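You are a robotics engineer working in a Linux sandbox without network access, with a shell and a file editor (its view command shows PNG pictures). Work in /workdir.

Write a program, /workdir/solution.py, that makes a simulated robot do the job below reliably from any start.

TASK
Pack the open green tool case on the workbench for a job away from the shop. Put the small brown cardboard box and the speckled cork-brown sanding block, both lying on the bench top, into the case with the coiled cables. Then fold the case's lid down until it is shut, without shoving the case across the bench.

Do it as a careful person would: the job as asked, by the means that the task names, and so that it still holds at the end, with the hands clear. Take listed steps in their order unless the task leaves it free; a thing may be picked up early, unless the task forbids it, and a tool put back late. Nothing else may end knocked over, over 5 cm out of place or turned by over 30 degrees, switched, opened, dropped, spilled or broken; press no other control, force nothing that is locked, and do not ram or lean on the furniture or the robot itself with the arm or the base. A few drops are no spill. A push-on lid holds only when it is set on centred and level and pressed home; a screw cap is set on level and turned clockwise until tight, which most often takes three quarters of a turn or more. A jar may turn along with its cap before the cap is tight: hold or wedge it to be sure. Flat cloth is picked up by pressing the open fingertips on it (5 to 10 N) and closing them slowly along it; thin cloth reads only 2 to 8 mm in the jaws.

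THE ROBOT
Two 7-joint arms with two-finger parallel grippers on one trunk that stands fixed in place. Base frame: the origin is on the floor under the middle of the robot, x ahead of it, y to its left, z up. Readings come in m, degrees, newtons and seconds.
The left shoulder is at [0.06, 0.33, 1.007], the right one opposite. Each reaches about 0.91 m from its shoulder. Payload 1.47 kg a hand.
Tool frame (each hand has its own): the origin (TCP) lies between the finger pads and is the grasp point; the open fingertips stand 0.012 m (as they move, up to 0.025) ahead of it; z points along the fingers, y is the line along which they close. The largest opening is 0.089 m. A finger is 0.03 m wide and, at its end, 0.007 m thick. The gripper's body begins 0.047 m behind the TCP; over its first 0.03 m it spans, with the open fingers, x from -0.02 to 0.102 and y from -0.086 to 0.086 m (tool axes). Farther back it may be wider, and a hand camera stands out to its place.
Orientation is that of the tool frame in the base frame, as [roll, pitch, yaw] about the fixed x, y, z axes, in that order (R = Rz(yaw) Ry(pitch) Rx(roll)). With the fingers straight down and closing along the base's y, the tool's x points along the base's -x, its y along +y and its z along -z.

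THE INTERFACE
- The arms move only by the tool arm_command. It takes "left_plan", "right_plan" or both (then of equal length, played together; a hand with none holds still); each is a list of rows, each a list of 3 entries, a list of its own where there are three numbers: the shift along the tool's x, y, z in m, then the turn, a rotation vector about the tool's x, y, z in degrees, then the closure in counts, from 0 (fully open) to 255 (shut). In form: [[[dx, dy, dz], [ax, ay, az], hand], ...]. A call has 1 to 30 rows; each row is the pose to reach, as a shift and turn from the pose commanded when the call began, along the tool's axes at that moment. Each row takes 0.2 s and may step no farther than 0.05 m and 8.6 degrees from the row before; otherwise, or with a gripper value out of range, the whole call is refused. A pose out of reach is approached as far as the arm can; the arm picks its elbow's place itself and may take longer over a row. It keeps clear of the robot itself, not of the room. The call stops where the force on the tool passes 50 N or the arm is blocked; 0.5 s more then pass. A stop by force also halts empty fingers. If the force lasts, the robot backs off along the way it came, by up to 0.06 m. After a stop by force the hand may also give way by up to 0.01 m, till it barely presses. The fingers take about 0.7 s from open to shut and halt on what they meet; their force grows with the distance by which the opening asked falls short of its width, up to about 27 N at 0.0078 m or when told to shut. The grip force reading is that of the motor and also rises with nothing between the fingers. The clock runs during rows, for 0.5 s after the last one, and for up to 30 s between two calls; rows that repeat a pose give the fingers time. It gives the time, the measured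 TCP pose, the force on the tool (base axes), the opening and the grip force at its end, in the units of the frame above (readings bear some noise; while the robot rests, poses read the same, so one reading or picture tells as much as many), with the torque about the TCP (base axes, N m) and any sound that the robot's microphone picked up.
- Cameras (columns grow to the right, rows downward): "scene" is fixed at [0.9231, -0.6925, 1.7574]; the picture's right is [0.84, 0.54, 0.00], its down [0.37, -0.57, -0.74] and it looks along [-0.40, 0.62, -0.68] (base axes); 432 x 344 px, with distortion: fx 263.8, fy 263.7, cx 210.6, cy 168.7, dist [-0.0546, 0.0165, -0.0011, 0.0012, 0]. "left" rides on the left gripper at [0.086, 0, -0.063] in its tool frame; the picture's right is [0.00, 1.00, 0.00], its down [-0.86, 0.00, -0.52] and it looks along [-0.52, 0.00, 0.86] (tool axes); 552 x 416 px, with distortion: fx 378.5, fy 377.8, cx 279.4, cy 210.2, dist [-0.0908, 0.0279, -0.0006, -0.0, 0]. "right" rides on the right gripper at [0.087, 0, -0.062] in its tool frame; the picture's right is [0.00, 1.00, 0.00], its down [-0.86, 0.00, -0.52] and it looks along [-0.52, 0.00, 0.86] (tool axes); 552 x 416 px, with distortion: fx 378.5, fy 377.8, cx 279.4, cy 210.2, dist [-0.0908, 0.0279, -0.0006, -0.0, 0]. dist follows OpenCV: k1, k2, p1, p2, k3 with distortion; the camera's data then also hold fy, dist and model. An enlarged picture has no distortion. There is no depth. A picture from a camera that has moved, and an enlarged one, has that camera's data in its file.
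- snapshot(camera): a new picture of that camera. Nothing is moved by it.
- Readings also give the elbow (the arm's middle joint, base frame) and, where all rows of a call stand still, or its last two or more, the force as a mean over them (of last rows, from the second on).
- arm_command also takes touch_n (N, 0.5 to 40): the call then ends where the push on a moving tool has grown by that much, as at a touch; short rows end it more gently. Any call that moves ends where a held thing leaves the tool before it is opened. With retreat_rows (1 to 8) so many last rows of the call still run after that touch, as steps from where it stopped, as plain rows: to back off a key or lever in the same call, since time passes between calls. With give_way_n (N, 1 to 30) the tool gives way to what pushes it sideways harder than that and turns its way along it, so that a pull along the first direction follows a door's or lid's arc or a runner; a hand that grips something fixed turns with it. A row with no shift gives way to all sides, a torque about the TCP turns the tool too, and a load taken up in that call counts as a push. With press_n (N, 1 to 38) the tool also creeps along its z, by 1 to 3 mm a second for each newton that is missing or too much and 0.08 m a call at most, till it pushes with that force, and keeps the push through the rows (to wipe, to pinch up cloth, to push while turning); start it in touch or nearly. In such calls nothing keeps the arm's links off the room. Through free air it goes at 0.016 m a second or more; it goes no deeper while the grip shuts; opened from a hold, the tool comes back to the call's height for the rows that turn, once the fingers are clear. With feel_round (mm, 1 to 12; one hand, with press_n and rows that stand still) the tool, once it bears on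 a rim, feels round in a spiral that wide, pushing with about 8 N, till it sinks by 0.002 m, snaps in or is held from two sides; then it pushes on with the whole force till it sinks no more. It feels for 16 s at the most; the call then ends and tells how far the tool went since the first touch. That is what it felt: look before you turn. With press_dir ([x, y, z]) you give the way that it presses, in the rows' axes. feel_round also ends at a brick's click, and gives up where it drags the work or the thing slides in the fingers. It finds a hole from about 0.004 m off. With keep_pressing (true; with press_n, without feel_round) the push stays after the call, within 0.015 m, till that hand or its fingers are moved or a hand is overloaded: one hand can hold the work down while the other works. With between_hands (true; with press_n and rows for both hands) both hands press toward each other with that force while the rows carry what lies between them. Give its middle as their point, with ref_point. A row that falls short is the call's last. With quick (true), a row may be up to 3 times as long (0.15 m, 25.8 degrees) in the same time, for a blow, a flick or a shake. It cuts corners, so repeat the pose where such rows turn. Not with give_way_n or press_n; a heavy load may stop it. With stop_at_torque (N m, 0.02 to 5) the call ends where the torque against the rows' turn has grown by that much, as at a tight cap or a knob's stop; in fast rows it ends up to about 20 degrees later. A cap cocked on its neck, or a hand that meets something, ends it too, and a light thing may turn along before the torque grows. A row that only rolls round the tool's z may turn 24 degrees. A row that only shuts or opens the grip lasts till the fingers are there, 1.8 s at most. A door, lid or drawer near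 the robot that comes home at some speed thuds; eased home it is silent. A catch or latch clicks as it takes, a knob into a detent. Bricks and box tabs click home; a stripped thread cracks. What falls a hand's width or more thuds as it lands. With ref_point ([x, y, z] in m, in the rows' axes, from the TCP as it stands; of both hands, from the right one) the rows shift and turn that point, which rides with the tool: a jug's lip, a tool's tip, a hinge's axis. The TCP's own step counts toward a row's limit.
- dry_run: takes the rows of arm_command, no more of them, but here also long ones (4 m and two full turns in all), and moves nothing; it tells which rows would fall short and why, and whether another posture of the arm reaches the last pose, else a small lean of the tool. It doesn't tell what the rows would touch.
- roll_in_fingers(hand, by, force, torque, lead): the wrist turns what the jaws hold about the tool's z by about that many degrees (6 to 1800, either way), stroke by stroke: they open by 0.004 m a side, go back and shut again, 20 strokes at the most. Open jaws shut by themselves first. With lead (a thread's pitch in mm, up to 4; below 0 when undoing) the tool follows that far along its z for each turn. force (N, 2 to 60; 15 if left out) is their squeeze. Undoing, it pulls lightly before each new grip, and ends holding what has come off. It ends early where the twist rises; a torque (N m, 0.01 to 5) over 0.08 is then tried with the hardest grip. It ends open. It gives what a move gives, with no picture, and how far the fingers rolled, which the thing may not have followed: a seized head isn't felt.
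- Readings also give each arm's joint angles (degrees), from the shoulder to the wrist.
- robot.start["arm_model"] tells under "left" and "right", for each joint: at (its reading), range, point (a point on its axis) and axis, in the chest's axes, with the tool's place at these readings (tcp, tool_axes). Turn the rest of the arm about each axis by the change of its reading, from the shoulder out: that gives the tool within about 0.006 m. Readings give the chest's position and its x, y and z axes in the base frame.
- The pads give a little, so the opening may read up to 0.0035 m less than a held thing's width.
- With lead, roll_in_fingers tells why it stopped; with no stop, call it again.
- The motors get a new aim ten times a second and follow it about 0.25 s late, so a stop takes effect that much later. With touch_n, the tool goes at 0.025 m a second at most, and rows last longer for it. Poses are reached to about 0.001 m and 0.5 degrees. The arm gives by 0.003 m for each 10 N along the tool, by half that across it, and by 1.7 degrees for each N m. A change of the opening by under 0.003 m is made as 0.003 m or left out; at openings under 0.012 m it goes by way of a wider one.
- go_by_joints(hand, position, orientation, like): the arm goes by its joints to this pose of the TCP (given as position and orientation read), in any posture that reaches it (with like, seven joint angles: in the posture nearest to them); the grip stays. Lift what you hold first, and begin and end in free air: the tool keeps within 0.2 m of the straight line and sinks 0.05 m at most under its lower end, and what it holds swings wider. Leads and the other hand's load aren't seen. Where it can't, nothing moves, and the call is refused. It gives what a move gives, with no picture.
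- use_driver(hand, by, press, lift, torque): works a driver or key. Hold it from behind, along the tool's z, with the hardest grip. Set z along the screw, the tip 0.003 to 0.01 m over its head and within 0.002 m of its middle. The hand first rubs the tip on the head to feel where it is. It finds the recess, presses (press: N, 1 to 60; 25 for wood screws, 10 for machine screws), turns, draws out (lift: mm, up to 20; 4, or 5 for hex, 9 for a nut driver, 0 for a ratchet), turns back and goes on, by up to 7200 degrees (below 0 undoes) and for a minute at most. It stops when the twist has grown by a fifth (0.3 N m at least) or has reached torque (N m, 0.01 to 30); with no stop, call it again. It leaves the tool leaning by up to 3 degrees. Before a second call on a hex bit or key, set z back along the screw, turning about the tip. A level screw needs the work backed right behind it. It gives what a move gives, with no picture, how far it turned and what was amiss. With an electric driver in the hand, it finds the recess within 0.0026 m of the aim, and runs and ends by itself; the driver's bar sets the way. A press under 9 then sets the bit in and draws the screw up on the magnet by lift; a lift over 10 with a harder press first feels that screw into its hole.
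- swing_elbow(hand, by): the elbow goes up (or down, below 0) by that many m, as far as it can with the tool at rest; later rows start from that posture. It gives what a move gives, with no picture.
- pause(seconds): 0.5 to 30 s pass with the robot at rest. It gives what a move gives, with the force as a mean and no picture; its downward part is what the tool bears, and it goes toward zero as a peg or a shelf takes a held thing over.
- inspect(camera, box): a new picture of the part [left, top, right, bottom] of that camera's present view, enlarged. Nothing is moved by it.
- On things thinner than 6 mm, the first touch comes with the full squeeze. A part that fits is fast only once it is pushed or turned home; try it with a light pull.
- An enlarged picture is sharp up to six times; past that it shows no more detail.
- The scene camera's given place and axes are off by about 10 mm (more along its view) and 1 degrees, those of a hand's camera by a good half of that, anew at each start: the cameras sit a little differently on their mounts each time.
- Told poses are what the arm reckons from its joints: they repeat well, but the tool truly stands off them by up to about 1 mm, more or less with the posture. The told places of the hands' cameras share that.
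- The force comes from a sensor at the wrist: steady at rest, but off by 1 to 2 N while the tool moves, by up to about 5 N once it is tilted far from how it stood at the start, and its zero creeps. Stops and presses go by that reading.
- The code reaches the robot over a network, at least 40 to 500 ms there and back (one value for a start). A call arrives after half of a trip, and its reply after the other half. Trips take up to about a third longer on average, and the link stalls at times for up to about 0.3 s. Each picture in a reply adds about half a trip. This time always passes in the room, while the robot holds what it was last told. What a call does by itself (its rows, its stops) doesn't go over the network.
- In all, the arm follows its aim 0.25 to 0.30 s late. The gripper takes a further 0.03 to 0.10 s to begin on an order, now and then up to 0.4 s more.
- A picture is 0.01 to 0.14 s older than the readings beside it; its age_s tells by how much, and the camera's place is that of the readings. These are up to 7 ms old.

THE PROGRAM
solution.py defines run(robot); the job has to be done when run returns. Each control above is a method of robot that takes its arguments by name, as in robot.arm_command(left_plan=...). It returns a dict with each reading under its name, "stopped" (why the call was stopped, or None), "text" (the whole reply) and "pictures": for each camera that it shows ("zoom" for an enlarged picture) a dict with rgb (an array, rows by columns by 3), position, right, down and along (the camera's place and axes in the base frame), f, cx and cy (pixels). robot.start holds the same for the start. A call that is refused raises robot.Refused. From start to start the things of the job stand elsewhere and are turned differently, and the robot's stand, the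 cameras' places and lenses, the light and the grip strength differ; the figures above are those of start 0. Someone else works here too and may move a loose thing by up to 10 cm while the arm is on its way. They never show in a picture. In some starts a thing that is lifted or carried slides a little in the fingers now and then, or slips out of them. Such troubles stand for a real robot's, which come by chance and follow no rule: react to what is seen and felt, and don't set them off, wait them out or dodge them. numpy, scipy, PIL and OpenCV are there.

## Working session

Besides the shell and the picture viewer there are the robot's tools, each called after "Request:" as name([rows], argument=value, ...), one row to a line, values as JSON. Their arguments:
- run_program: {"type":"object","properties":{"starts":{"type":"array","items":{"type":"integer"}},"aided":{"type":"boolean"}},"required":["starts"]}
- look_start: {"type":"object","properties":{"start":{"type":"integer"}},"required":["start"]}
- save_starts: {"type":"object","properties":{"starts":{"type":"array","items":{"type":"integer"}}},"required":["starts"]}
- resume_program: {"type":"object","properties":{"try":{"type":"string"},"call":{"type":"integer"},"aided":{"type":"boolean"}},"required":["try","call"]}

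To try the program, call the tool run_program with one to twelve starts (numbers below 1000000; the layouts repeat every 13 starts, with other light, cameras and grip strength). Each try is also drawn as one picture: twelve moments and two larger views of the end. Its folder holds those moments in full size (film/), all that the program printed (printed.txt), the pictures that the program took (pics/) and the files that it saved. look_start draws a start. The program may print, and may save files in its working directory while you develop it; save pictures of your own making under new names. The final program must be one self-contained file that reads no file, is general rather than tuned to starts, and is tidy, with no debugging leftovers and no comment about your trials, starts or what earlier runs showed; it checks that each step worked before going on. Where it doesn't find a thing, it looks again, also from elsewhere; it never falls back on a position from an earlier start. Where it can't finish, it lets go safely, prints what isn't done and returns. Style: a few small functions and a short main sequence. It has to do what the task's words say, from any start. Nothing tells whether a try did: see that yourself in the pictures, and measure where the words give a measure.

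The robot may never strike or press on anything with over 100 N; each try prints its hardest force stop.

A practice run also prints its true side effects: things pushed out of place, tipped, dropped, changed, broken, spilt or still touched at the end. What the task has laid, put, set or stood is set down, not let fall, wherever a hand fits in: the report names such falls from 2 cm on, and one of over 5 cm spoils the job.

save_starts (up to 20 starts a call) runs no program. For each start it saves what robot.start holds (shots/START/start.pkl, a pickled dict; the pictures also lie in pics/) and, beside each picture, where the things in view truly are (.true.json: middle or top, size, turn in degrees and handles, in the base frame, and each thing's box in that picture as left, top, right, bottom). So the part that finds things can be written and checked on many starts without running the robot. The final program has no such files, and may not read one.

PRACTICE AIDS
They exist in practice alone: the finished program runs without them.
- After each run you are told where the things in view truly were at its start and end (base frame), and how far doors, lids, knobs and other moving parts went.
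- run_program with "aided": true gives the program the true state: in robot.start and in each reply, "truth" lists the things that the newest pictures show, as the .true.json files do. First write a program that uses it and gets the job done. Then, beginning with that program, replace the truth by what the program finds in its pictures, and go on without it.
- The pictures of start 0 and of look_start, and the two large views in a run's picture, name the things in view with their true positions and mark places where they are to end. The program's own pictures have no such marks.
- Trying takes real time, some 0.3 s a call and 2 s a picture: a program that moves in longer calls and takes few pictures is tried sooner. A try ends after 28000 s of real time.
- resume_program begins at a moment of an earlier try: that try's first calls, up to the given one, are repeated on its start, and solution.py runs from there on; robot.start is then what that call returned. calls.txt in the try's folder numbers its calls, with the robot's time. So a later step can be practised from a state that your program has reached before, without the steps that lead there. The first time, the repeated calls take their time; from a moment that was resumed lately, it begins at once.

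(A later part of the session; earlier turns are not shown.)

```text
ce on the tool changed by as much as was asked; the  [0, 42, 47, 84, -51, 57, 61] [-0.2, 0.3, 0.7] 0.062 27.9 
{'name': 'sanding block', 'centre': [0.641, 0.026, 0.898], 'size': [0.11, 0.062, 0.03], 'yaw': -180.0, 'tilt': 0, 'foot_top_z': [0.883, 0.913]}
87.8 right [0.64  0.026 0.914] err 0.0000 str 0.550 None [0, 42, 47, 84, -51, 57, 61] [-0.3, 0.3, 0.5] 0.08 0.1 
89.7 right [0.613 0.026 0.989] err 0.0004 str 0.550 None [-1, 33, 51, 85, -44, 62, 58] [0.0, 0.2, 0.6] 0.08 0.1 
91.2 right [0.612 0.025 0.989] err 0.0004 str 0.549 None [-1, 33, 51, 84, -44, 62, 58] [0.0, 0.1, 0.4] 0.0888 0.0 
{'name': 'sanding block', 'centre': [0.641, 0.026, 0.898], 'size': [0.11, 0.062, 0.03], 'yaw': -180.0, 'tilt': 0, 'foot_top_z': [0.883, 0.913]}
93.9 right [ 0.58  -0.025  1.19 ] err 0.0015 str 0.557 None [-14, 11, 58, 82, -33, 69, 48] [-0.5, 0.7, 0.6] 0.0888 0.0 
97.2 right [0.59  0.005 1.17 ] err 0.0016 str 0.548 None [-35, 20, 76, 87, -6, 54, -24] [0.0, 0.0, 0.4] 0.0888 0.2 
101.4 right [ 0.45 -0.42  1.2 ] err 0.0031 str 0.449 None [-132, 45, 144, 114, -31, 79, 14] [0.0, 0.3, 0.6] 0.0888 0.0 
106.7 left [0.512 0.439 1.213] err 0.0008 str 0.523 None [-10, 33, -45, 89, 106, 151, -107] [1.0, 0.5, -0.6] 0.0601 0.0 
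108.7 left [0.512 0.4   1.223] err 0.0005 str 0.502 None [-4, 26, -45, 95, 103, 146, -109] [1.1, 0.6, -0.9] 0.0601 0.1 
110.8 left [0.512 0.375 1.23 ] err 0.0005 str 0.489 None [0, 22, -45, 98, 101, 142, -109] [1.1, 0.6, -0.9] 0.0601 0.0 
112.4 left [0.512 0.375 1.23 ] err 0.0001 str 0.489 None [0, 22, -45, 98, 100, 142, -110] [1.7, 1.1, -0.4] 0.03 27.4 
119.3 left [ 0.513 -0.069  1.049] err 0.0021 str 0.554 None [51, 17, -17, 84, 20, 69, -60] [0.6, -1.9, -0.9] 0.03 27.5 
121.2 left [ 0.512 -0.09   0.982] err 0.0005 str 0.572 None [54, 27, -17, 79, 11, 72, -54] [1.1, -1.7, -1.6] 0.03 27.8 
124.1 left [ 0.513 -0.095  0.953] err 0.0048 str 0.580 stopped in row 11 (left hand): the force on the tool changed by as much as was asked; the  [55, 31, -16, 76, 9, 72, -52] [1.4, -2.1, -0.9] 0.03 27.2 
125.6 left [ 0.513 -0.094  0.958] err 0.0010 str 0.578 None [55, 31, -16, 77, 9, 72, -52] [0.3, 0.0, -0.3] 0.0449 0.2 
129.8 left [0.35 0.3  1.2 ] err 0.0018 str 0.489 None [47, -33, -23, 104, -13, 106, -66] [0.1, -0.1, -0.6] 0.0449 0.1 
133.4 right [ 0.58  -0.025  1.19 ] err 0.0005 str 0.557 None [-113, -7, 146, 84, -15, 63, 38] [-0.2, 0.2, 0.7] 0.0888 0.1 
136.7 right [0.59  0.005 1.17 ] err 0.0007 str 0.548 None [-126, -8, 149, 86, 27, 58, -44] [-0.1, 0.1, 0.3] 0.0888 0.1

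start 4: the program ran to its end; ended at 146 s after 70 calls; force stops 0; side effects: none; picture: runs/008_start4/film.png
truly, at the start (base frame, m): cardboard box middle [0.574, -0.186, 0.882], turned 29.0 degrees; small tool case top [0.64, 0.085, 0.868], turned 0.0 degrees; sanding block middle [0.63, -0.474, 0.875], turned 33.0 degrees; small tool case lid middle [0.64, 0.316, 1.071], turned to 105.0 degrees (shut 0.0, open 105.0)
truly, at the end (base frame, m): small tool case lid middle [0.64, 0.075, 0.942], turned to -0.0 degrees (shut 0.0, open 105.0); small tool case left latch middle [0.548, -0.095, 0.905], slid to 0.023 (shut 0.0, open 0.023); small tool case middle [0.64, 0.068, 0.887], turned 0.0 degrees; small tool case right latch middle [0.731, -0.095, 0.905], slid to 0.023 (shut 0.0, open 0.023); rechargeable battery middle [0.789, -0.177, 0.884], turned -90.0 degrees; sleeved wire on its holder middle [0.802, 0.17, 0.87], turned -90.0 degrees; rechargeable battery middle [0.79, -0.205, 0.884], turned -90.0 degrees; rechargeable battery middle [0.788, -0.233, 0.884], turned -90.0 degrees; five volt counter module middle [0.91, 0.02, 0.873], turned -90.0 degrees; oscilloscope probe middle [0.878, -0.091, 0.866], turned -90.0 degrees; rechargeable battery middle [0.789, -0.263, 0.884], turned -90.0 degrees; twelve volt lamp module middle [0.91, 0.09, 0.877], turned -90.0 degrees
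truly, parts that move: small tool case lid turns from 0 (shut) to 105 (open) degrees: 105 at the start, -0 to 105 on the way, -0 at the end; small tool case left latch slides from 0 (shut) to 23 (open) mm: 23 at the start, 23 to 23 on the way, 23 at the end; small tool case right latch slides from 0 (shut) to 23 (open) mm: 23 at the start, 23 to 23 on the way, 23 at the end; battery tester test key slides from 0 (shut) to 3 (open) mm: -0 at the start, -0 to -0 on the way, -0 at the end; battery charger drain key slides from 0 (shut) to 3 (open) mm: -0 at the start, -0 to -0 on the way, -0 at the end; hot air gun trigger slides from 0 (shut) to 9 (open) mm: -0 at the start, -0 to -0 on the way, -0 at the end; cordless driver trigger slides from 0 (shut) to 8 (open) mm: -0 at the start, -0 to -0 on the way, -0 at the end; bench drawer marked drivers slides from 0 (shut) to 464 (open) mm: 0 at the start, 0 to 0 on the way, 0 at the end
ight hand): the force on the tool changed by as much as was asked; the  [31, 32, 4, 87, -18, 45, 45] [0.8, 0.7, 0.4] 0.0619 28.1 
{'name': 'sanding block', 'centre': [0.64, 0.025, 0.898], 'size': [0.11, 0.062, 0.03], 'yaw': 0.0, 'tilt': 0, 'foot_top_z': [0.883, 0.913]}
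91.3 right [0.64  0.025 0.914] err 0.0000 str 0.549 None [31, 32, 4, 87, -18, 45, 45] [0.4, 0.3, 0.2] 0.0799 0.0 
93.4 right [0.613 0.025 0.989] err 0.0008 str 0.550 None [31, 24, 5, 87, -16, 53, 44] [0.0, 0.4, 0.3] 0.0799 0.1 
95.0 right [0.613 0.025 0.99 ] err 0.0009 str 0.550 None [31, 24, 5, 87, -16, 53, 44] [0.4, 0.3, -0.1] 0.0888 0.0 
{'name': 'sanding block', 'centre': [0.64, 0.025, 0.898], 'size': [0.11, 0.062, 0.03], 'yaw': 0.0, 'tilt': 0, 'foot_top_z': [0.883, 0.913]}
98.1 right [ 0.58  -0.025  1.19 ] err 0.0003 str 0.557 None [32, 6, 4, 84, -21, 64, 41] [0.3, 0.2, 0.0] 0.0888 0.1 
102.0 right [0.59  0.005 1.17 ] err 0.0005 str 0.548 None [21, 7, 5, 87, 21, 56, -40] [0.1, 0.1, 0.3] 0.0888 0.1 
106.6 right [ 0.45 -0.42  1.2 ] err 0.0009 str 0.449 None [-3, -31, -8, 115, 0, 70, -11] [0.1, 0.6, -0.1] 0.0888 0.1 
112.0 left [0.512 0.439 1.213] err 0.0013 str 0.523 None [92, -43, -113, 90, 59, 107, -102] [-0.6, 1.3, -2.5] 0.06 0.1 
114.5 left [0.512 0.4   1.223] err 0.0012 str 0.502 None [89, -39, -109, 97, 62, 104, -104] [-0.7, 1.7, -2.8] 0.06 0.2 
116.8 left [0.512 0.375 1.23 ] err 0.0005 str 0.489 None [89, -36, -107, 99, 64, 103, -105] [-0.7, 1.7, -2.7] 0.06 0.0 
118.7 left [0.512 0.375 1.23 ] err 0.0001 str 0.490 None [89, -36, -107, 99, 64, 103, -105] [-0.4, 2.1, -2.6] 0.03 27.4 
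125.8 left [ 0.513 -0.069  1.049] err 0.0006 str 0.554 None [71, 22, -44, 84, 30, 73, -66] [-3.0, -1.3, -0.6] 0.03 27.0 
128.0 left [ 0.512 -0.09   0.982] err 0.0008 str 0.572 None [73, 33, -44, 78, 27, 75, -62] [0.7, -0.3, -1.6] 0.03 27.2 
131.1 left [ 0.513 -0.095  0.953] err 0.0052 str 0.580 stopped in row 11 (left hand): the force on the tool changed by as much as was asked; the  [72, 37, -43, 76, 26, 76, -61] [1.0, 0.8, 0.6] 0.03 27.4 
132.7 left [ 0.513 -0.094  0.958] err 0.0002 str 0.577 None [72, 37, -43, 76, 26, 76, -61] [-0.6, 0.1, -0.3] 0.0449 0.0 
137.2 left [0.35 0.3  1.2 ] err 0.0014 str 0.489 None [74, -43, -34, 103, -24, 112, -51] [-0.6, -0.2, -0.3] 0.0449 0.0 
141.0 right [ 0.58  -0.025  1.19 ] err 0.0008 str 0.557 None [7, 7, 32, 83, -25, 66, 44] [0.3, 0.7, 0.1] 0.0888 0.0 
144.7 right [0.59  0.005 1.17 ] err 0.0010 str 0.548 None [-3, 9, 33, 87, 15, 55, -37] [0.4, 0.4, 0.3] 0.0888 0.0

start 5: the program ran to its end; ended at 111 s after 70 calls; force stops 0; side effects: none; picture: runs/008_start5/film.png
truly, at the start (base frame, m): cardboard box middle [0.614, -0.393, 0.882], turned 127.0 degrees; small tool case top [0.59, 0.085, 0.868], turned 0.0 degrees; sanding block middle [0.66, -0.208, 0.875], turned 59.0 degrees; small tool case lid middle [0.59, 0.316, 1.071], turned to 105.0 degrees (shut 0.0, open 105.0)
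truly, at the end (base frame, m): small tool case lid middle [0.59, 0.075, 0.942], turned to -0.0 degrees (shut 0.0, open 105.0); small tool case left latch middle [0.499, -0.095, 0.905], slid to 0.023 (shut 0.0, open 0.023); small tool case middle [0.59, 0.068, 0.887], turned 0.0 degrees; small tool case right latch middle [0.682, -0.095, 0.905], slid to 0.023 (shut 0.0, open 0.023); rechargeable battery middle [0.739, -0.177, 0.884], turned -90.0 degrees; sleeved wire on its holder middle [0.752, 0.17, 0.87], turned -90.0 degrees; rechargeable battery middle [0.74, -0.205, 0.884], turned -90.0 degrees; rechargeable battery middle [0.738, -0.233, 0.884], turned -90.0 degrees; five volt counter module middle [0.86, 0.02, 0.873], turned -90.0 degrees; oscilloscope probe middle [0.828, -0.091, 0.866], turned -90.0 degrees; rechargeable battery middle [0.739, -0.263, 0.884], turned -90.0 degrees; twelve volt lamp module middle [0.86, 0.09, 0.877], turned -90.0 degrees
truly, parts that move: small tool case lid turns from 0 (shut) to 105 (open) degrees: 105 at the start, 0 to 105 on the way, -0 at the end; small tool case left latch slides from 0 (shut) to 23 (open) mm: 23 at the start, 23 to 23 on the way, 23 at the end; small tool case right latch slides from 0 (shut) to 23 (open) mm: 23 at the start, 23 to 23 on the way, 23 at the end; battery tester test key slides from 0 (shut) to 3 (open) mm: -0 at the start, -0 to -0 on the way, -0 at the end; battery charger drain key slides from 0 (shut) to 3 (open) mm: -0 at the start, -0 to -0 on the way, -0 at the end; cordless driver trigger slides from 0 (shut) to 8 (open) mm: -0 at the start, -0 to -0 on the way, -0 at the end; bench drawer marked drivers slides from 0 (shut) to 464 (open) mm: 0 at the start, 0 to 0 on the way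, 0 at the end; hot air gun trigger slides from 0 (shut) to 9 (open) mm: -0 at the start, -0 to -0 on the way, -0 at the end
 (right hand): the force on the tool changed by as much as was asked; the  [24, 25, 14, 98, -26, 44, 54] [0.4, -0.3, -0.2] 0.0624 22.8 
{'name': 'sanding block', 'centre': [0.59, 0.025, 0.898], 'size': [0.11, 0.062, 0.03], 'yaw': -1.0, 'tilt': 0, 'foot_top_z': [0.883, 0.913]}
68.0 right [0.59  0.025 0.915] err 0.0001 str 0.511 None [24, 25, 14, 98, -26, 44, 54] [0.2, -0.5, -0.4] 0.08 0.0 
69.7 right [0.563 0.025 0.99 ] err 0.0004 str 0.514 None [24, 16, 17, 97, -22, 52, 51] [0.1, -0.4, -0.9] 0.08 0.0 
70.9 right [0.563 0.025 0.99 ] err 0.0002 str 0.514 None [24, 16, 17, 97, -22, 52, 51] [0.1, -0.5, -0.9] 0.0888 0.0 
{'name': 'sanding block', 'centre': [0.59, 0.025, 0.898], 'size': [0.11, 0.062, 0.03], 'yaw': -1.0, 'tilt': 0, 'foot_top_z': [0.883, 0.913]}
73.3 right [ 0.53  -0.025  1.19 ] err 0.0016 str 0.528 None [22, -2, 16, 93, -21, 64, 45] [0.0, -0.8, -1.3] 0.0888 0.0 
76.0 right [0.54  0.005 1.17 ] err 0.0006 str 0.513 None [23, -1, 6, 97, 21, 54, -38] [-0.7, -0.8, -0.2] 0.0888 0.0 
79.6 right [ 0.45 -0.42  1.2 ] err 0.0012 str 0.449 None [-1, -31, -10, 115, 0, 70, -11] [0.4, -0.7, -1.1] 0.0888 0.1 
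84.4 left [0.462 0.439 1.213] err 0.0011 str 0.488 None [-9, 26, -47, 97, 95, 152, -114] [0.4, 3.1, -1.3] 0.0601 0.0 
85.7 left [0.462 0.4   1.223] err 0.0006 str 0.464 None [-3, 18, -47, 103, 93, 146, -114] [0.9, 2.9, -1.4] 0.0601 0.1 
87.6 left [0.462 0.375 1.23 ] err 0.0005 str 0.450 None [0, 14, -47, 107, 91, 141, -114] [0.7, 2.8, -1.2] 0.0601 0.0 
89.0 left [0.463 0.376 1.23 ] err 0.0001 str 0.450 None [0, 14, -47, 107, 91, 141, -114] [0.8, 2.8, -1.0] 0.03 23.0 
95.6 left [ 0.462 -0.069  1.049] err 0.0005 str 0.519 None [35, 8, 5, 96, 11, 65, -53] [1.3, -0.3, -2.2] 0.03 22.2 
97.2 left [ 0.462 -0.09   0.982] err 0.0009 str 0.539 None [40, 18, 5, 90, 0, 67, -44] [-1.6, -0.2, -0.8] 0.03 22.9 
99.9 left [ 0.462 -0.095  0.953] err 0.0058 str 0.547 stopped in row 10 (left hand): the force on the tool changed by as much as was asked; the  [42, 22, 5, 88, -1, 68, -42] [-0.8, 0.3, -1.6] 0.03 22.5 
101.1 left [ 0.463 -0.094  0.959] err 0.0001 str 0.545 None [42, 22, 5, 88, -1, 68, -42] [-0.1, 0.2, 0.2] 0.0449 0.0 
105.1 left [0.35 0.3  1.2 ] err 0.0013 str 0.489 None [27, -30, -13, 104, -6, 104, -75] [0.0, 0.0, 0.2] 0.0449 0.1 
108.3 right [ 0.53  -0.025  1.19 ] err 0.0034 str 0.528 None [3, -1, 35, 92, -20, 64, 45] [0.2, -0.8, -1.2] 0.0888 0.1 
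111.0 right [0.54  0.005 1.17 ] err 0.0008 str 0.513 None [6, -1, 22, 98, 21, 54, -39] [-0.6, -0.8, 0.3] 0.0888 0.1

start 6: the program ran to its end; ended at 126 s after 70 calls; force stops 0; side effects: none; picture: runs/008_start6/film.png
truly, at the start (base frame, m): cardboard box middle [0.585, -0.33, 0.882], turned 122.0 degrees; small tool case top [0.64, 0.085, 0.868], turned 0.0 degrees; sanding block middle [0.684, -0.372, 0.875], turned -84.0 degrees; small tool case lid middle [0.64, 0.316, 1.071], turned to 105.0 degrees (shut 0.0, open 105.0)
truly, at the end (base frame, m): small tool case lid middle [0.64, 0.076, 0.942], turned to -0.0 degrees (shut 0.0, open 105.0); small tool case left latch middle [0.548, -0.094, 0.905], slid to 0.023 (shut 0.0, open 0.023); small tool case middle [0.64, 0.069, 0.887], turned 0.0 degrees; small tool case right latch middle [0.731, -0.095, 0.905], slid to 0.023 (shut 0.0, open 0.023); rechargeable battery middle [0.789, -0.177, 0.884], turned -90.0 degrees; sleeved wire on its holder middle [0.802, 0.17, 0.87], turned -90.0 degrees; rechargeable battery middle [0.79, -0.205, 0.884], turned -90.0 degrees; rechargeable battery middle [0.788, -0.233, 0.884], turned -90.0 degrees; five volt counter module middle [0.91, 0.02, 0.873], turned -90.0 degrees; oscilloscope probe middle [0.878, -0.091, 0.866], turned -90.0 degrees; rechargeable battery middle [0.789, -0.263, 0.884], turned -90.0 degrees; twelve volt lamp module middle [0.91, 0.09, 0.877], turned -90.0 degrees
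truly, parts that move: small tool case lid turns from 0 (shut) to 105 (open) degrees: 105 at the start, -0 to 105 on the way, -0 at the end; small tool case left latch slides from 0 (shut) to 23 (open) mm: 23 at the start, 23 to 23 on the way, 23 at the end; small tool case right latch slides from 0 (shut) to 23 (open) mm: 23 at the start, 23 to 23 on the way, 23 at the end; battery tester test key slides from 0 (shut) to 3 (open) mm: -0 at the start, -0 to -0 on the way, -0 at the end; battery charger drain key slides from 0 (shut) to 3 (open) mm: -0 at the start, -0 to -0 on the way, -0 at the end; bench drawer marked drivers slides from 0 (shut) to 464 (open) mm: 0 at the start, 0 to 0 on the way, 0 at the end; hot air gun trigger slides from 0 (shut) to 9 (open) mm: -0 at the start, -0 to -0 on the way, -0 at the end
nged by as much as was asked; the  [0, 42, 48, 84, -52, 57, 62] [-0.5, -0.5, 0.6] 0.0619 27.7 
{'name': 'sanding block', 'centre': [0.64, 0.024, 0.898], 'size': [0.11, 0.062, 0.03], 'yaw': 0.0, 'tilt': 0, 'foot_top_z': [0.883, 0.913]}
78.5 right [0.64  0.024 0.914] err 0.0000 str 0.550 None [0, 42, 48, 84, -52, 57, 62] [-0.6, -0.5, 0.2] 0.0801 0.1 
80.3 right [0.613 0.024 0.989] err 0.0008 str 0.549 None [-2, 34, 52, 84, -45, 63, 59] [0.3, -0.5, -0.2] 0.0801 0.1 
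81.7 right [0.612 0.025 0.989] err 0.0001 str 0.549 None [-2, 34, 52, 84, -45, 63, 59] [0.3, -0.5, -0.2] 0.0889 0.1 
{'name': 'sanding block', 'centre': [0.64, 0.024, 0.898], 'size': [0.11, 0.062, 0.03], 'yaw': 0.0, 'tilt': 0, 'foot_top_z': [0.883, 0.913]}
84.2 right [ 0.58  -0.025  1.19 ] err 0.0009 str 0.557 None [-16, 11, 61, 83, -33, 68, 48] [-0.3, -0.9, -0.1] 0.0889 0.1 
87.3 right [0.59  0.005 1.17 ] err 0.0008 str 0.548 None [-36, 24, 80, 87, -12, 55, -20] [0.4, -0.1, -0.9] 0.0889 0.1 
91.4 right [ 0.45 -0.42  1.2 ] err 0.0016 str 0.449 None [-129, 46, 142, 113, -33, 80, 15] [-0.5, -0.4, -0.2] 0.0889 0.2 
96.3 left [0.512 0.439 1.213] err 0.0008 str 0.523 None [-11, 32, -43, 89, 105, 150, -108] [1.9, 1.0, -0.1] 0.0601 0.1 
98.0 left [0.512 0.4   1.223] err 0.0010 str 0.502 None [-4, 27, -45, 95, 103, 146, -109] [2.0, 1.0, -0.1] 0.0601 0.1 
100.1 left [0.512 0.375 1.23 ] err 0.0008 str 0.489 None [0, 22, -45, 98, 101, 142, -110] [1.7, 1.2, -0.2] 0.0601 0.0 
101.6 left [0.512 0.375 1.231] err 0.0001 str 0.489 None [0, 22, -45, 98, 101, 142, -110] [1.5, 0.8, -0.3] 0.0299 27.7 
108.5 left [ 0.513 -0.069  1.049] err 0.0022 str 0.554 None [49, 17, -15, 84, 17, 69, -59] [-3.0, -1.4, -0.8] 0.0299 27.8 
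110.2 left [ 0.512 -0.09   0.982] err 0.0017 str 0.572 None [52, 27, -14, 79, 10, 71, -53] [2.1, -0.7, -1.2] 0.0299 27.2 
113.1 left [ 0.513 -0.095  0.953] err 0.0052 str 0.580 stopped in row 11 (left hand): the force on the tool changed by as much as was asked; the  [53, 31, -14, 76, 8, 73, -51] [2.6, 1.1, -0.8] 0.0299 27.2 
114.5 left [ 0.513 -0.093  0.958] err 0.0019 str 0.578 None [53, 31, -14, 75, 8, 73, -51] [0.0, -0.1, 0.2] 0.0447 0.1 
118.7 left [0.35 0.3  1.2 ] err 0.0035 str 0.489 None [44, -33, -22, 105, -12, 105, -68] [-0.1, -0.2, 0.1] 0.0447 0.1 
122.0 right [ 0.58  -0.025  1.19 ] err 0.0012 str 0.557 None [-109, -7, 143, 84, -14, 63, 38] [-0.5, -0.4, -0.2] 0.0889 0.0 
125.1 right [0.59  0.005 1.17 ] err 0.0012 str 0.548 None [-127, -8, 150, 86, 28, 58, -44] [0.3, 0.0, -0.8] 0.0889 0.1

start 7: the program ran to its end; ended at 126 s after 75 calls; force stops 0; side effects: none; picture: runs/008_start7/film.png
truly, at the start (base frame, m): cardboard box middle [0.685, -0.436, 0.882], turned -29.0 degrees; small tool case top [0.64, 0.035, 0.868], turned 0.0 degrees; sanding block middle [0.533, -0.43, 0.875], turned 103.0 degrees; small tool case lid middle [0.64, 0.266, 1.071], turned to 105.0 degrees (shut 0.0, open 105.0)
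truly, at the end (base frame, m): small tool case lid middle [0.641, 0.026, 0.942], turned to -0.0 degrees (shut 0.0, open 105.0); small tool case left latch middle [0.55, -0.144, 0.905], slid to 0.023 (shut 0.0, open 0.023); small tool case middle [0.641, 0.019, 0.887], turned 0.0 degrees; small tool case right latch middle [0.733, -0.144, 0.905], slid to 0.023 (shut 0.0, open 0.023); rechargeable battery middle [0.789, -0.227, 0.884], turned -90.0 degrees; sleeved wire on its holder middle [0.802, 0.12, 0.87], turned -90.0 degrees; rechargeable battery middle [0.79, -0.255, 0.884], turned -90.0 degrees; rechargeable battery middle [0.788, -0.283, 0.884], turned -90.0 degrees; five volt counter module middle [0.91, -0.03, 0.873], turned -90.0 degrees; oscilloscope probe middle [0.878, -0.141, 0.866], turned -90.0 degrees; rechargeable battery middle [0.789, -0.313, 0.884], turned -90.0 degrees; twelve volt lamp module middle [0.91, 0.04, 0.877], turned -90.0 degrees
truly, parts that move: small tool case lid turns from 0 (shut) to 105 (open) degrees: 105 at the start, -0 to 105 on the way, -0 at the end; small tool case left latch slides from 0 (shut) to 23 (open) mm: 23 at the start, 23 to 23 on the way, 23 at the end; small tool case right latch slides from 0 (shut) to 23 (open) mm: 23 at the start, 23 to 23 on the way, 23 at the end; battery tester test key slides from 0 (shut) to 3 (open) mm: -0 at the start, -0 to -0 on the way, -0 at the end; battery charger drain key slides from 0 (shut) to 3 (open) mm: -0 at the start, -0 to -0 on the way, -0 at the end; cordless driver trigger slides from 0 (shut) to 8 (open) mm: -0 at the start, -0 to -0 on the way, -0 at the end; bench drawer marked drivers slides from 0 (shut) to 464 (open) mm: 0 at the start, 0 to 0 on the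 way, 0 at the end; hot air gun trigger slides from 0 (shut) to 9 (open) mm: -0 at the start, -0 to -0 on the way, -0 at the end
anged by as much as was asked; the  [6, 30, 28, 93, -34, 46, 51] [0.8, 0.0, 0.0] 0.0619 21.3 
{'name': 'sanding block', 'centre': [0.641, -0.025, 0.898], 'size': [0.11, 0.062, 0.03], 'yaw': -180.0, 'tilt': 0, 'foot_top_z': [0.883, 0.913]}
80.6 right [ 0.641 -0.025  0.915] err 0.0001 str 0.524 None [6, 30, 28, 93, -34, 46, 51] [0.6, 0.2, -0.3] 0.0801 0.0 
82.3 right [ 0.614 -0.025  0.99 ] err 0.0011 str 0.523 None [4, 21, 32, 94, -27, 53, 47] [0.6, -0.1, -0.4] 0.0801 0.0 
83.6 right [ 0.613 -0.025  0.99 ] err 0.0002 str 0.523 None [4, 21, 32, 94, -27, 53, 47] [0.6, 0.1, -0.6] 0.0888 0.0 
{'name': 'sanding block', 'centre': [0.641, -0.025, 0.898], 'size': [0.11, 0.062, 0.03], 'yaw': -180.0, 'tilt': 0, 'foot_top_z': [0.883, 0.913]}
85.9 right [ 0.58  -0.075  1.19 ] err 0.0009 str 0.534 None [0, 0, 31, 91, -18, 61, 36] [0.3, 0.0, -0.3] 0.0888 0.0 
88.8 right [ 0.59  -0.045  1.17 ] err 0.0004 str 0.534 None [-2, 4, 25, 91, 22, 58, -45] [0.2, 0.2, -0.3] 0.0888 0.0 
92.4 right [ 0.45 -0.42  1.2 ] err 0.0013 str 0.449 None [-28, -31, 7, 115, 13, 72, -22] [0.3, 0.0, -0.3] 0.0888 0.1 
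97.5 left [0.512 0.389 1.213] err 0.0004 str 0.493 None [-1, 26, -46, 97, 101, 145, -112] [-0.1, 0.9, -0.4] 0.0599 0.1 
99.0 left [0.512 0.35  1.223] err 0.0009 str 0.474 None [4, 20, -46, 102, 98, 138, -112] [-0.2, 1.0, -0.4] 0.0599 0.0 
100.9 left [0.512 0.325 1.23 ] err 0.0009 str 0.463 None [7, 16, -45, 105, 98, 134, -112] [-0.2, 1.1, -0.4] 0.0599 0.1 
102.4 left [0.512 0.326 1.23 ] err 0.0009 str 0.462 None [7, 16, -45, 105, 98, 134, -112] [-1.2, 1.5, -0.1] 0.03 20.8 
109.1 left [ 0.513 -0.119  1.049] err 0.0033 str 0.581 None [52, 24, -15, 75, 19, 71, -56] [-2.6, -0.6, -1.3] 0.03 20.6 
110.8 left [ 0.512 -0.14   0.982] err 0.0008 str 0.604 None [54, 36, -15, 65, 12, 76, -50] [-1.5, -2.3, -1.3] 0.03 20.6 
113.5 left [ 0.513 -0.145  0.953] err 0.0056 str 0.613 stopped in row 10 (left hand): the force on the tool changed by as much as was asked; the  [55, 40, -15, 61, 10, 78, -48] [-1.2, -0.9, -0.5] 0.03 20.3 
114.8 left [ 0.513 -0.144  0.959] err 0.0001 str 0.612 None [55, 40, -15, 61, 10, 78, -48] [-0.3, 0.2, -0.7] 0.0448 0.1 
119.2 left [0.35 0.3  1.2 ] err 0.0020 str 0.489 None [49, -34, -24, 104, -14, 107, -66] [0.0, 0.5, -0.5] 0.0448 0.1 
122.3 right [ 0.58  -0.075  1.19 ] err 0.0011 str 0.534 None [-29, 0, 62, 91, -18, 61, 36] [0.7, -0.1, -0.3] 0.0888 0.1 
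125.2 right [ 0.59  -0.045  1.17 ] err 0.0007 str 0.534 None [-27, 5, 51, 92, 19, 56, -43] [0.4, -0.2, -0.8] 0.0888 0.0

start 8: the program ran to its end; ended at 115 s after 77 calls; force stops 0; side effects: none; picture: runs/008_start8/film.png
truly, at the start (base frame, m): cardboard box middle [0.683, -0.293, 0.882], turned 90.0 degrees; small tool case top [0.64, 0.035, 0.868], turned 0.0 degrees; sanding block middle [0.747, -0.433, 0.875], turned -149.0 degrees; small tool case lid middle [0.64, 0.266, 1.071], turned to 105.0 degrees (shut 0.0, open 105.0)
truly, at the end (base frame, m): small tool case lid middle [0.64, 0.024, 0.942], turned to -0.0 degrees (shut 0.0, open 105.0); small tool case left latch middle [0.549, -0.146, 0.905], slid to 0.023 (shut 0.0, open 0.023); small tool case middle [0.64, 0.017, 0.887], turned 0.0 degrees; small tool case right latch middle [0.732, -0.146, 0.905], slid to 0.023 (shut 0.0, open 0.023); rechargeable battery middle [0.789, -0.227, 0.884], turned -90.0 degrees; rechargeable battery middle [0.79, -0.255, 0.884], turned -90.0 degrees; rechargeable battery middle [0.788, -0.283, 0.884], turned -90.0 degrees; five volt counter module middle [0.91, -0.03, 0.873], turned -90.0 degrees; oscilloscope probe middle [0.878, -0.141, 0.866], turned -90.0 degrees; rechargeable battery middle [0.789, -0.313, 0.884], turned -90.0 degrees; twelve volt lamp module middle [0.91, 0.04, 0.877], turned -90.0 degrees
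truly, parts that move: small tool case lid turns from 0 (shut) to 105 (open) degrees: 105 at the start, -0 to 105 on the way, -0 at the end; small tool case left latch slides from 0 (shut) to 23 (open) mm: 23 at the start, 23 to 23 on the way, 23 at the end; small tool case right latch slides from 0 (shut) to 23 (open) mm: 23 at the start, 23 to 23 on the way, 23 at the end; battery tester test key slides from 0 (shut) to 3 (open) mm: -0 at the start, -0 to -0 on the way, -0 at the end; battery charger drain key slides from 0 (shut) to 3 (open) mm: -0 at the start, -0 to -0 on the way, -0 at the end; hot air gun trigger slides from 0 (shut) to 9 (open) mm: -0 at the start, -0 to -0 on the way, -0 at the end; bench drawer marked drivers slides from 0 (shut) to 464 (open) mm: 0 at the start, 0 to 0 on the way, 0 at the end
 the tool changed by as much as was asked; the  [50, 28, -23, 95, 1, 39, 29] [0.3, 0.4, 0.6] 0.0619 27.9 
{'name': 'sanding block', 'centre': [0.64, -0.025, 0.898], 'size': [0.11, 0.062, 0.03], 'yaw': -180.0, 'tilt': 0, 'foot_top_z': [0.883, 0.913]}
71.8 right [ 0.64  -0.025  0.915] err 0.0001 str 0.522 None [50, 28, -23, 95, 1, 39, 29] [-0.2, 0.1, 0.2] 0.08 0.1 
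73.3 right [ 0.613 -0.025  0.99 ] err 0.0009 str 0.523 None [53, 20, -25, 95, -2, 49, 32] [0.0, 0.1, 0.0] 0.08 0.0 
74.5 right [ 0.613 -0.025  0.99 ] err 0.0001 str 0.524 None [53, 20, -25, 95, -2, 49, 32] [-0.1, 0.1, -0.1] 0.0888 0.1 
{'name': 'sanding block', 'centre': [0.64, -0.025, 0.898], 'size': [0.11, 0.062, 0.03], 'yaw': -180.0, 'tilt': 0, 'foot_top_z': [0.883, 0.913]}
76.6 right [ 0.58  -0.075  1.19 ] err 0.0007 str 0.534 None [56, 0, -25, 91, -18, 61, 36] [0.1, 0.2, 0.0] 0.0888 0.0 
79.3 right [ 0.59  -0.045  1.17 ] err 0.0005 str 0.534 None [50, 4, -30, 91, 27, 59, -48] [-0.1, -0.1, 0.0] 0.0888 0.1 
82.8 right [ 0.45 -0.42  1.2 ] err 0.0009 str 0.449 None [25, -36, -26, 115, -16, 73, 1] [-0.1, 0.2, 0.1] 0.0888 0.1 
87.8 left [0.512 0.389 1.213] err 0.0010 str 0.493 None [0, 27, -49, 97, 102, 146, -111] [0.8, -0.3, -0.2] 0.0601 0.0 
89.1 left [0.512 0.35  1.223] err 0.0013 str 0.474 None [6, 21, -49, 102, 100, 140, -111] [1.2, -0.4, -0.2] 0.0601 0.0 
90.9 left [0.512 0.325 1.23 ] err 0.0012 str 0.463 None [10, 17, -49, 105, 99, 135, -112] [1.1, -0.3, -0.4] 0.0601 0.1 
92.3 left [0.513 0.325 1.229] err 0.0004 str 0.463 None [10, 17, -49, 105, 99, 135, -112] [0.8, 1.5, 0.3] 0.03 27.2 
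98.9 left [ 0.513 -0.119  1.049] err 0.0011 str 0.581 None [55, 25, -20, 74, 21, 72, -57] [0.0, -1.3, -1.5] 0.03 27.1 
100.5 left [ 0.512 -0.14   0.982] err 0.0004 str 0.604 None [57, 36, -20, 65, 15, 76, -51] [-0.4, 0.5, -2.3] 0.03 27.5 
103.3 left [ 0.513 -0.145  0.953] err 0.0056 str 0.613 stopped in row 11 (left hand): the force on the tool changed by as much as was asked; the  [57, 40, -19, 62, 13, 78, -50] [0.5, -2.2, -1.0] 0.03 27.2 
104.5 left [ 0.513 -0.144  0.959] err 0.0002 str 0.609 None [57, 40, -19, 62, 13, 78, -50] [0.6, -0.5, -0.1] 0.0447 0.0 
108.7 left [0.35 0.3  1.2 ] err 0.0027 str 0.489 None [53, -35, -26, 104, -15, 107, -63] [0.5, -0.8, -0.1] 0.0447 0.1 
111.8 right [ 0.58  -0.075  1.19 ] err 0.0008 str 0.534 None [32, 0, 0, 91, -18, 61, 37] [-0.1, 0.0, 0.0] 0.0888 0.1 
114.5 right [ 0.59  -0.045  1.17 ] err 0.0010 str 0.534 None [26, 3, -5, 91, 25, 58, -47] [-0.2, 0.0, 0.2] 0.0888 0.1

start 9: the program ran to its end; ended at 132 s after 70 calls; force stops 0; side effects: none; picture: runs/008_start9/film.png
truly, at the start (base frame, m): cardboard box middle [0.672, -0.335, 0.882], turned 137.0 degrees; small tool case top [0.59, 0.135, 0.868], turned 0.0 degrees; sanding block middle [0.487, -0.169, 0.875], turned -89.0 degrees; small tool case lid middle [0.59, 0.366, 1.071], turned to 105.0 degrees (shut 0.0, open 105.0)
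truly, at the end (base frame, m): small tool case lid middle [0.59, 0.125, 0.942], turned to -0.0 degrees (shut 0.0, open 105.0); small tool case left latch middle [0.498, -0.045, 0.905], slid to 0.023 (shut 0.0, open 0.023); small tool case middle [0.59, 0.118, 0.887], turned 0.0 degrees; small tool case right latch middle [0.681, -0.045, 0.905], slid to 0.023 (shut 0.0, open 0.023); rechargeable battery middle [0.739, -0.127, 0.884], turned -90.0 degrees; sleeved wire on its holder middle [0.752, 0.22, 0.87], turned -90.0 degrees; rechargeable battery middle [0.74, -0.155, 0.884], turned -90.0 degrees; rechargeable battery middle [0.738, -0.183, 0.884], turned -90.0 degrees; five volt counter module middle [0.86, 0.07, 0.873], turned -90.0 degrees; oscilloscope probe middle [0.829, -0.041, 0.866], turned -90.0 degrees; rechargeable battery middle [0.739, -0.213, 0.884], turned -90.0 degrees; twelve volt lamp module middle [0.86, 0.14, 0.877], turned -90.0 degrees
truly, parts that move: small tool case lid turns from 0 (shut) to 105 (open) degrees: 105 at the start, -0 to 105 on the way, -0 at the end; small tool case left latch slides from 0 (shut) to 23 (open) mm: 23 at the start, 23 to 23 on the way, 23 at the end; small tool case right latch slides from 0 (shut) to 23 (open) mm: 23 at the start, 23 to 23 on the way, 23 at the end; battery tester test key slides from 0 (shut) to 3 (open) mm: -0 at the start, -0 to -0 on the way, -0 at the end; battery charger drain key slides from 0 (shut) to 3 (open) mm: -0 at the start, -0 to -0 on the way, -0 at the end; cordless driver trigger slides from 0 (shut) to 8 (open) mm: -0 at the start, -0 to -0 on the way, -0 at the end; wood screw slides from 0 (shut) to 15 (open) mm: 0 at the start, 0 to 0 on the way, 0 at the end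; bench drawer marked drivers slides from 0 (shut) to 464 (open) mm: 0 at the start, 0 to 0 on the way, 0 at the end
force on the tool changed by as much as was asked; the  [23, 32, 21, 88, -32, 50, 59] [0.2, 0.3, 0.1] 0.0619 27.9 
{'name': 'sanding block', 'centre': [0.59, 0.075, 0.898], 'size': [0.11, 0.062, 0.03], 'yaw': 180.0, 'tilt': 0, 'foot_top_z': [0.883, 0.913]}
82.7 right [0.59  0.076 0.915] err 0.0000 str 0.543 None [23, 32, 21, 88, -32, 50, 59] [0.3, 0.2, 0.1] 0.0801 0.0 
84.8 right [0.563 0.076 0.99 ] err 0.0006 str 0.546 None [23, 24, 23, 87, -28, 57, 57] [-0.3, -0.1, -0.7] 0.0801 0.0 
86.2 right [0.563 0.075 0.99 ] err 0.0004 str 0.545 None [23, 24, 23, 87, -28, 57, 57] [0.1, 0.1, -0.1] 0.0889 0.1 
{'name': 'sanding block', 'centre': [0.59, 0.075, 0.898], 'size': [0.11, 0.062, 0.03], 'yaw': 180.0, 'tilt': 0, 'foot_top_z': [0.883, 0.913]}
88.9 right [0.53  0.025 1.19 ] err 0.0007 str 0.555 None [22, 5, 24, 84, -26, 68, 51] [-0.2, 0.0, -0.2] 0.0889 0.1 
92.1 right [0.54  0.055 1.17 ] err 0.0005 str 0.532 None [14, 4, 20, 92, 16, 52, -31] [-0.1, 0.1, 0.2] 0.0889 0.0 
96.4 right [ 0.45 -0.42  1.2 ] err 0.0012 str 0.449 None [-12, -30, -2, 116, 5, 70, -16] [-0.2, 0.0, 0.2] 0.0889 0.0 
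101.9 left [0.462 0.489 1.213] err 0.0011 str 0.524 None [79, -76, -82, 93, 29, 93, -82] [-0.6, 0.5, -0.2] 0.0598 0.0 
103.8 left [0.462 0.45  1.223] err 0.0009 str 0.498 None [77, -75, -80, 101, 31, 87, -83] [-0.6, 0.4, -0.2] 0.0598 0.0 
105.9 left [0.462 0.425 1.23 ] err 0.0008 str 0.482 None [76, -74, -78, 105, 32, 84, -84] [-0.7, 0.3, -0.2] 0.0598 0.0 
107.5 left [0.463 0.425 1.231] err 0.0003 str 0.483 None [76, -74, -78, 105, 32, 84, -84] [-0.6, 1.6, 0.1] 0.0301 27.3 
114.3 left [ 0.462 -0.019  1.049] err 0.0011 str 0.494 None [83, 3, -48, 103, 17, 65, -61] [-0.2, 0.3, -2.2] 0.0301 27.4 
116.2 left [ 0.462 -0.04   0.982] err 0.0006 str 0.508 None [84, 17, -49, 99, 17, 67, -59] [-1.2, -0.9, -2.7] 0.0301 26.9 
119.1 left [ 0.462 -0.045  0.953] err 0.0055 str 0.514 stopped in row 11 (left hand): the force on the tool changed by as much as was asked; the  [83, 21, -47, 98, 17, 67, -58] [-0.9, 0.4, 0.7] 0.0301 27.0 
120.5 left [ 0.462 -0.044  0.959] err 0.0001 str 0.512 None [83, 21, -47, 98, 17, 67, -58] [0.0, 0.2, 0.1] 0.0448 0.1 
124.3 left [0.35 0.3  1.2 ] err 0.0004 str 0.489 None [75, -43, -34, 103, -25, 112, -51] [0.0, -0.2, -0.1] 0.0448 0.0 
128.0 right [0.53  0.025 1.19 ] err 0.0005 str 0.555 None [-3, 8, 54, 84, -32, 71, 54] [0.0, -0.2, 0.1] 0.0889 0.0 
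131.2 right [0.54  0.055 1.17 ] err 0.0005 str 0.532 None [-21, 6, 59, 93, 9, 51, -27] [-0.2, -0.2, -0.2] 0.0889 0.0

start 10: the program ran to its end; ended at 126 s after 70 calls; force stops 0; side effects: none; picture: runs/008_start10/film.png
truly, at the start (base frame, m): cardboard box middle [0.607, -0.406, 0.882], turned -178.0 degrees; small tool case top [0.59, 0.085, 0.868], turned 0.0 degrees; sanding block middle [0.551, -0.213, 0.875], turned -60.0 degrees; small tool case lid middle [0.59, 0.316, 1.071], turned to 105.0 degrees (shut 0.0, open 105.0)
truly, at the end (base frame, m): small tool case lid middle [0.589, 0.074, 0.942], turned to -0.0 degrees (shut 0.0, open 105.0); small tool case left latch middle [0.498, -0.096, 0.905], slid to 0.023 (shut 0.0, open 0.023); small tool case middle [0.589, 0.067, 0.887], turned 0.0 degrees; small tool case right latch middle [0.681, -0.096, 0.905], slid to 0.023 (shut 0.0, open 0.023); rechargeable battery middle [0.739, -0.177, 0.884], turned -90.0 degrees; sleeved wire on its holder middle [0.752, 0.17, 0.87], turned -90.0 degrees; rechargeable battery middle [0.74, -0.205, 0.884], turned -90.0 degrees; rechargeable battery middle [0.738, -0.233, 0.884], turned -90.0 degrees; five volt counter module middle [0.86, 0.02, 0.873], turned -90.0 degrees; oscilloscope probe middle [0.828, -0.091, 0.866], turned -90.0 degrees; rechargeable battery middle [0.739, -0.263, 0.884], turned -90.0 degrees; twelve volt lamp module middle [0.86, 0.09, 0.877], turned -90.0 degrees
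truly, parts that move: small tool case lid turns from 0 (shut) to 105 (open) degrees: 105 at the start, -0 to 105 on the way, -0 at the end; small tool case left latch slides from 0 (shut) to 23 (open) mm: 23 at the start, 23 to 23 on the way, 23 at the end; small tool case right latch slides from 0 (shut) to 23 (open) mm: 23 at the start, 23 to 23 on the way, 23 at the end; battery tester test key slides from 0 (shut) to 3 (open) mm: -0 at the start, -0 to -0 on the way, -0 at the end; battery charger drain key slides from 0 (shut) to 3 (open) mm: -0 at the start, -0 to -0 on the way, -0 at the end; cordless driver trigger slides from 0 (shut) to 8 (open) mm: -0 at the start, -0 to -0 on the way, -0 at the end; bench drawer marked drivers slides from 0 (shut) to 464 (open) mm: 0 at the start, 0 to 0 on the way, 0 at the end; hot air gun trigger slides from 0 (shut) to 9 (open) mm: -0 at the start, -0 to -0 on the way, -0 at the end
 hand): the force on the tool changed by as much as was asked; the  [5, 30, 38, 97, -41, 49, 61] [0.3, 0.0, 0.0] 0.062 27.8 
{'name': 'sanding block', 'centre': [0.59, 0.025, 0.898], 'size': [0.11, 0.062, 0.03], 'yaw': 0.0, 'tilt': 0, 'foot_top_z': [0.883, 0.913]}
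77.8 right [0.591 0.025 0.914] err 0.0001 str 0.511 None [5, 30, 38, 97, -41, 49, 61] [0.2, -0.3, -0.5] 0.0799 0.1 
79.7 right [0.563 0.025 0.989] err 0.0014 str 0.513 None [3, 21, 42, 96, -33, 56, 58] [0.2, -0.3, -0.5] 0.0799 0.0 
81.1 right [0.562 0.026 0.989] err 0.0002 str 0.514 None [3, 21, 42, 96, -33, 56, 58] [0.1, -0.4, -0.6] 0.0888 0.2 
{'name': 'sanding block', 'centre': [0.59, 0.025, 0.898], 'size': [0.11, 0.062, 0.03], 'yaw': 0.0, 'tilt': 0, 'foot_top_z': [0.883, 0.913]}
83.6 right [ 0.53  -0.025  1.19 ] err 0.0003 str 0.528 None [-2, -2, 41, 93, -19, 64, 44] [-0.1, -0.5, -0.6] 0.0888 0.0 
86.8 right [0.54  0.005 1.17 ] err 0.0007 str 0.513 None [1, -1, 27, 98, 21, 54, -38] [0.1, -0.3, -0.7] 0.0888 0.0 
90.7 right [ 0.45 -0.42  1.2 ] err 0.0017 str 0.449 None [-25, -30, 5, 115, 11, 71, -21] [0.1, -0.3, -0.3] 0.0888 0.1 
95.5 left [0.462 0.439 1.213] err 0.0008 str 0.488 None [-10, 25, -46, 97, 95, 152, -114] [0.0, 0.3, -0.1] 0.0601 0.0 
97.4 left [0.462 0.4   1.223] err 0.0007 str 0.464 None [-4, 18, -45, 103, 92, 146, -114] [0.2, 0.2, -0.5] 0.0601 0.1 
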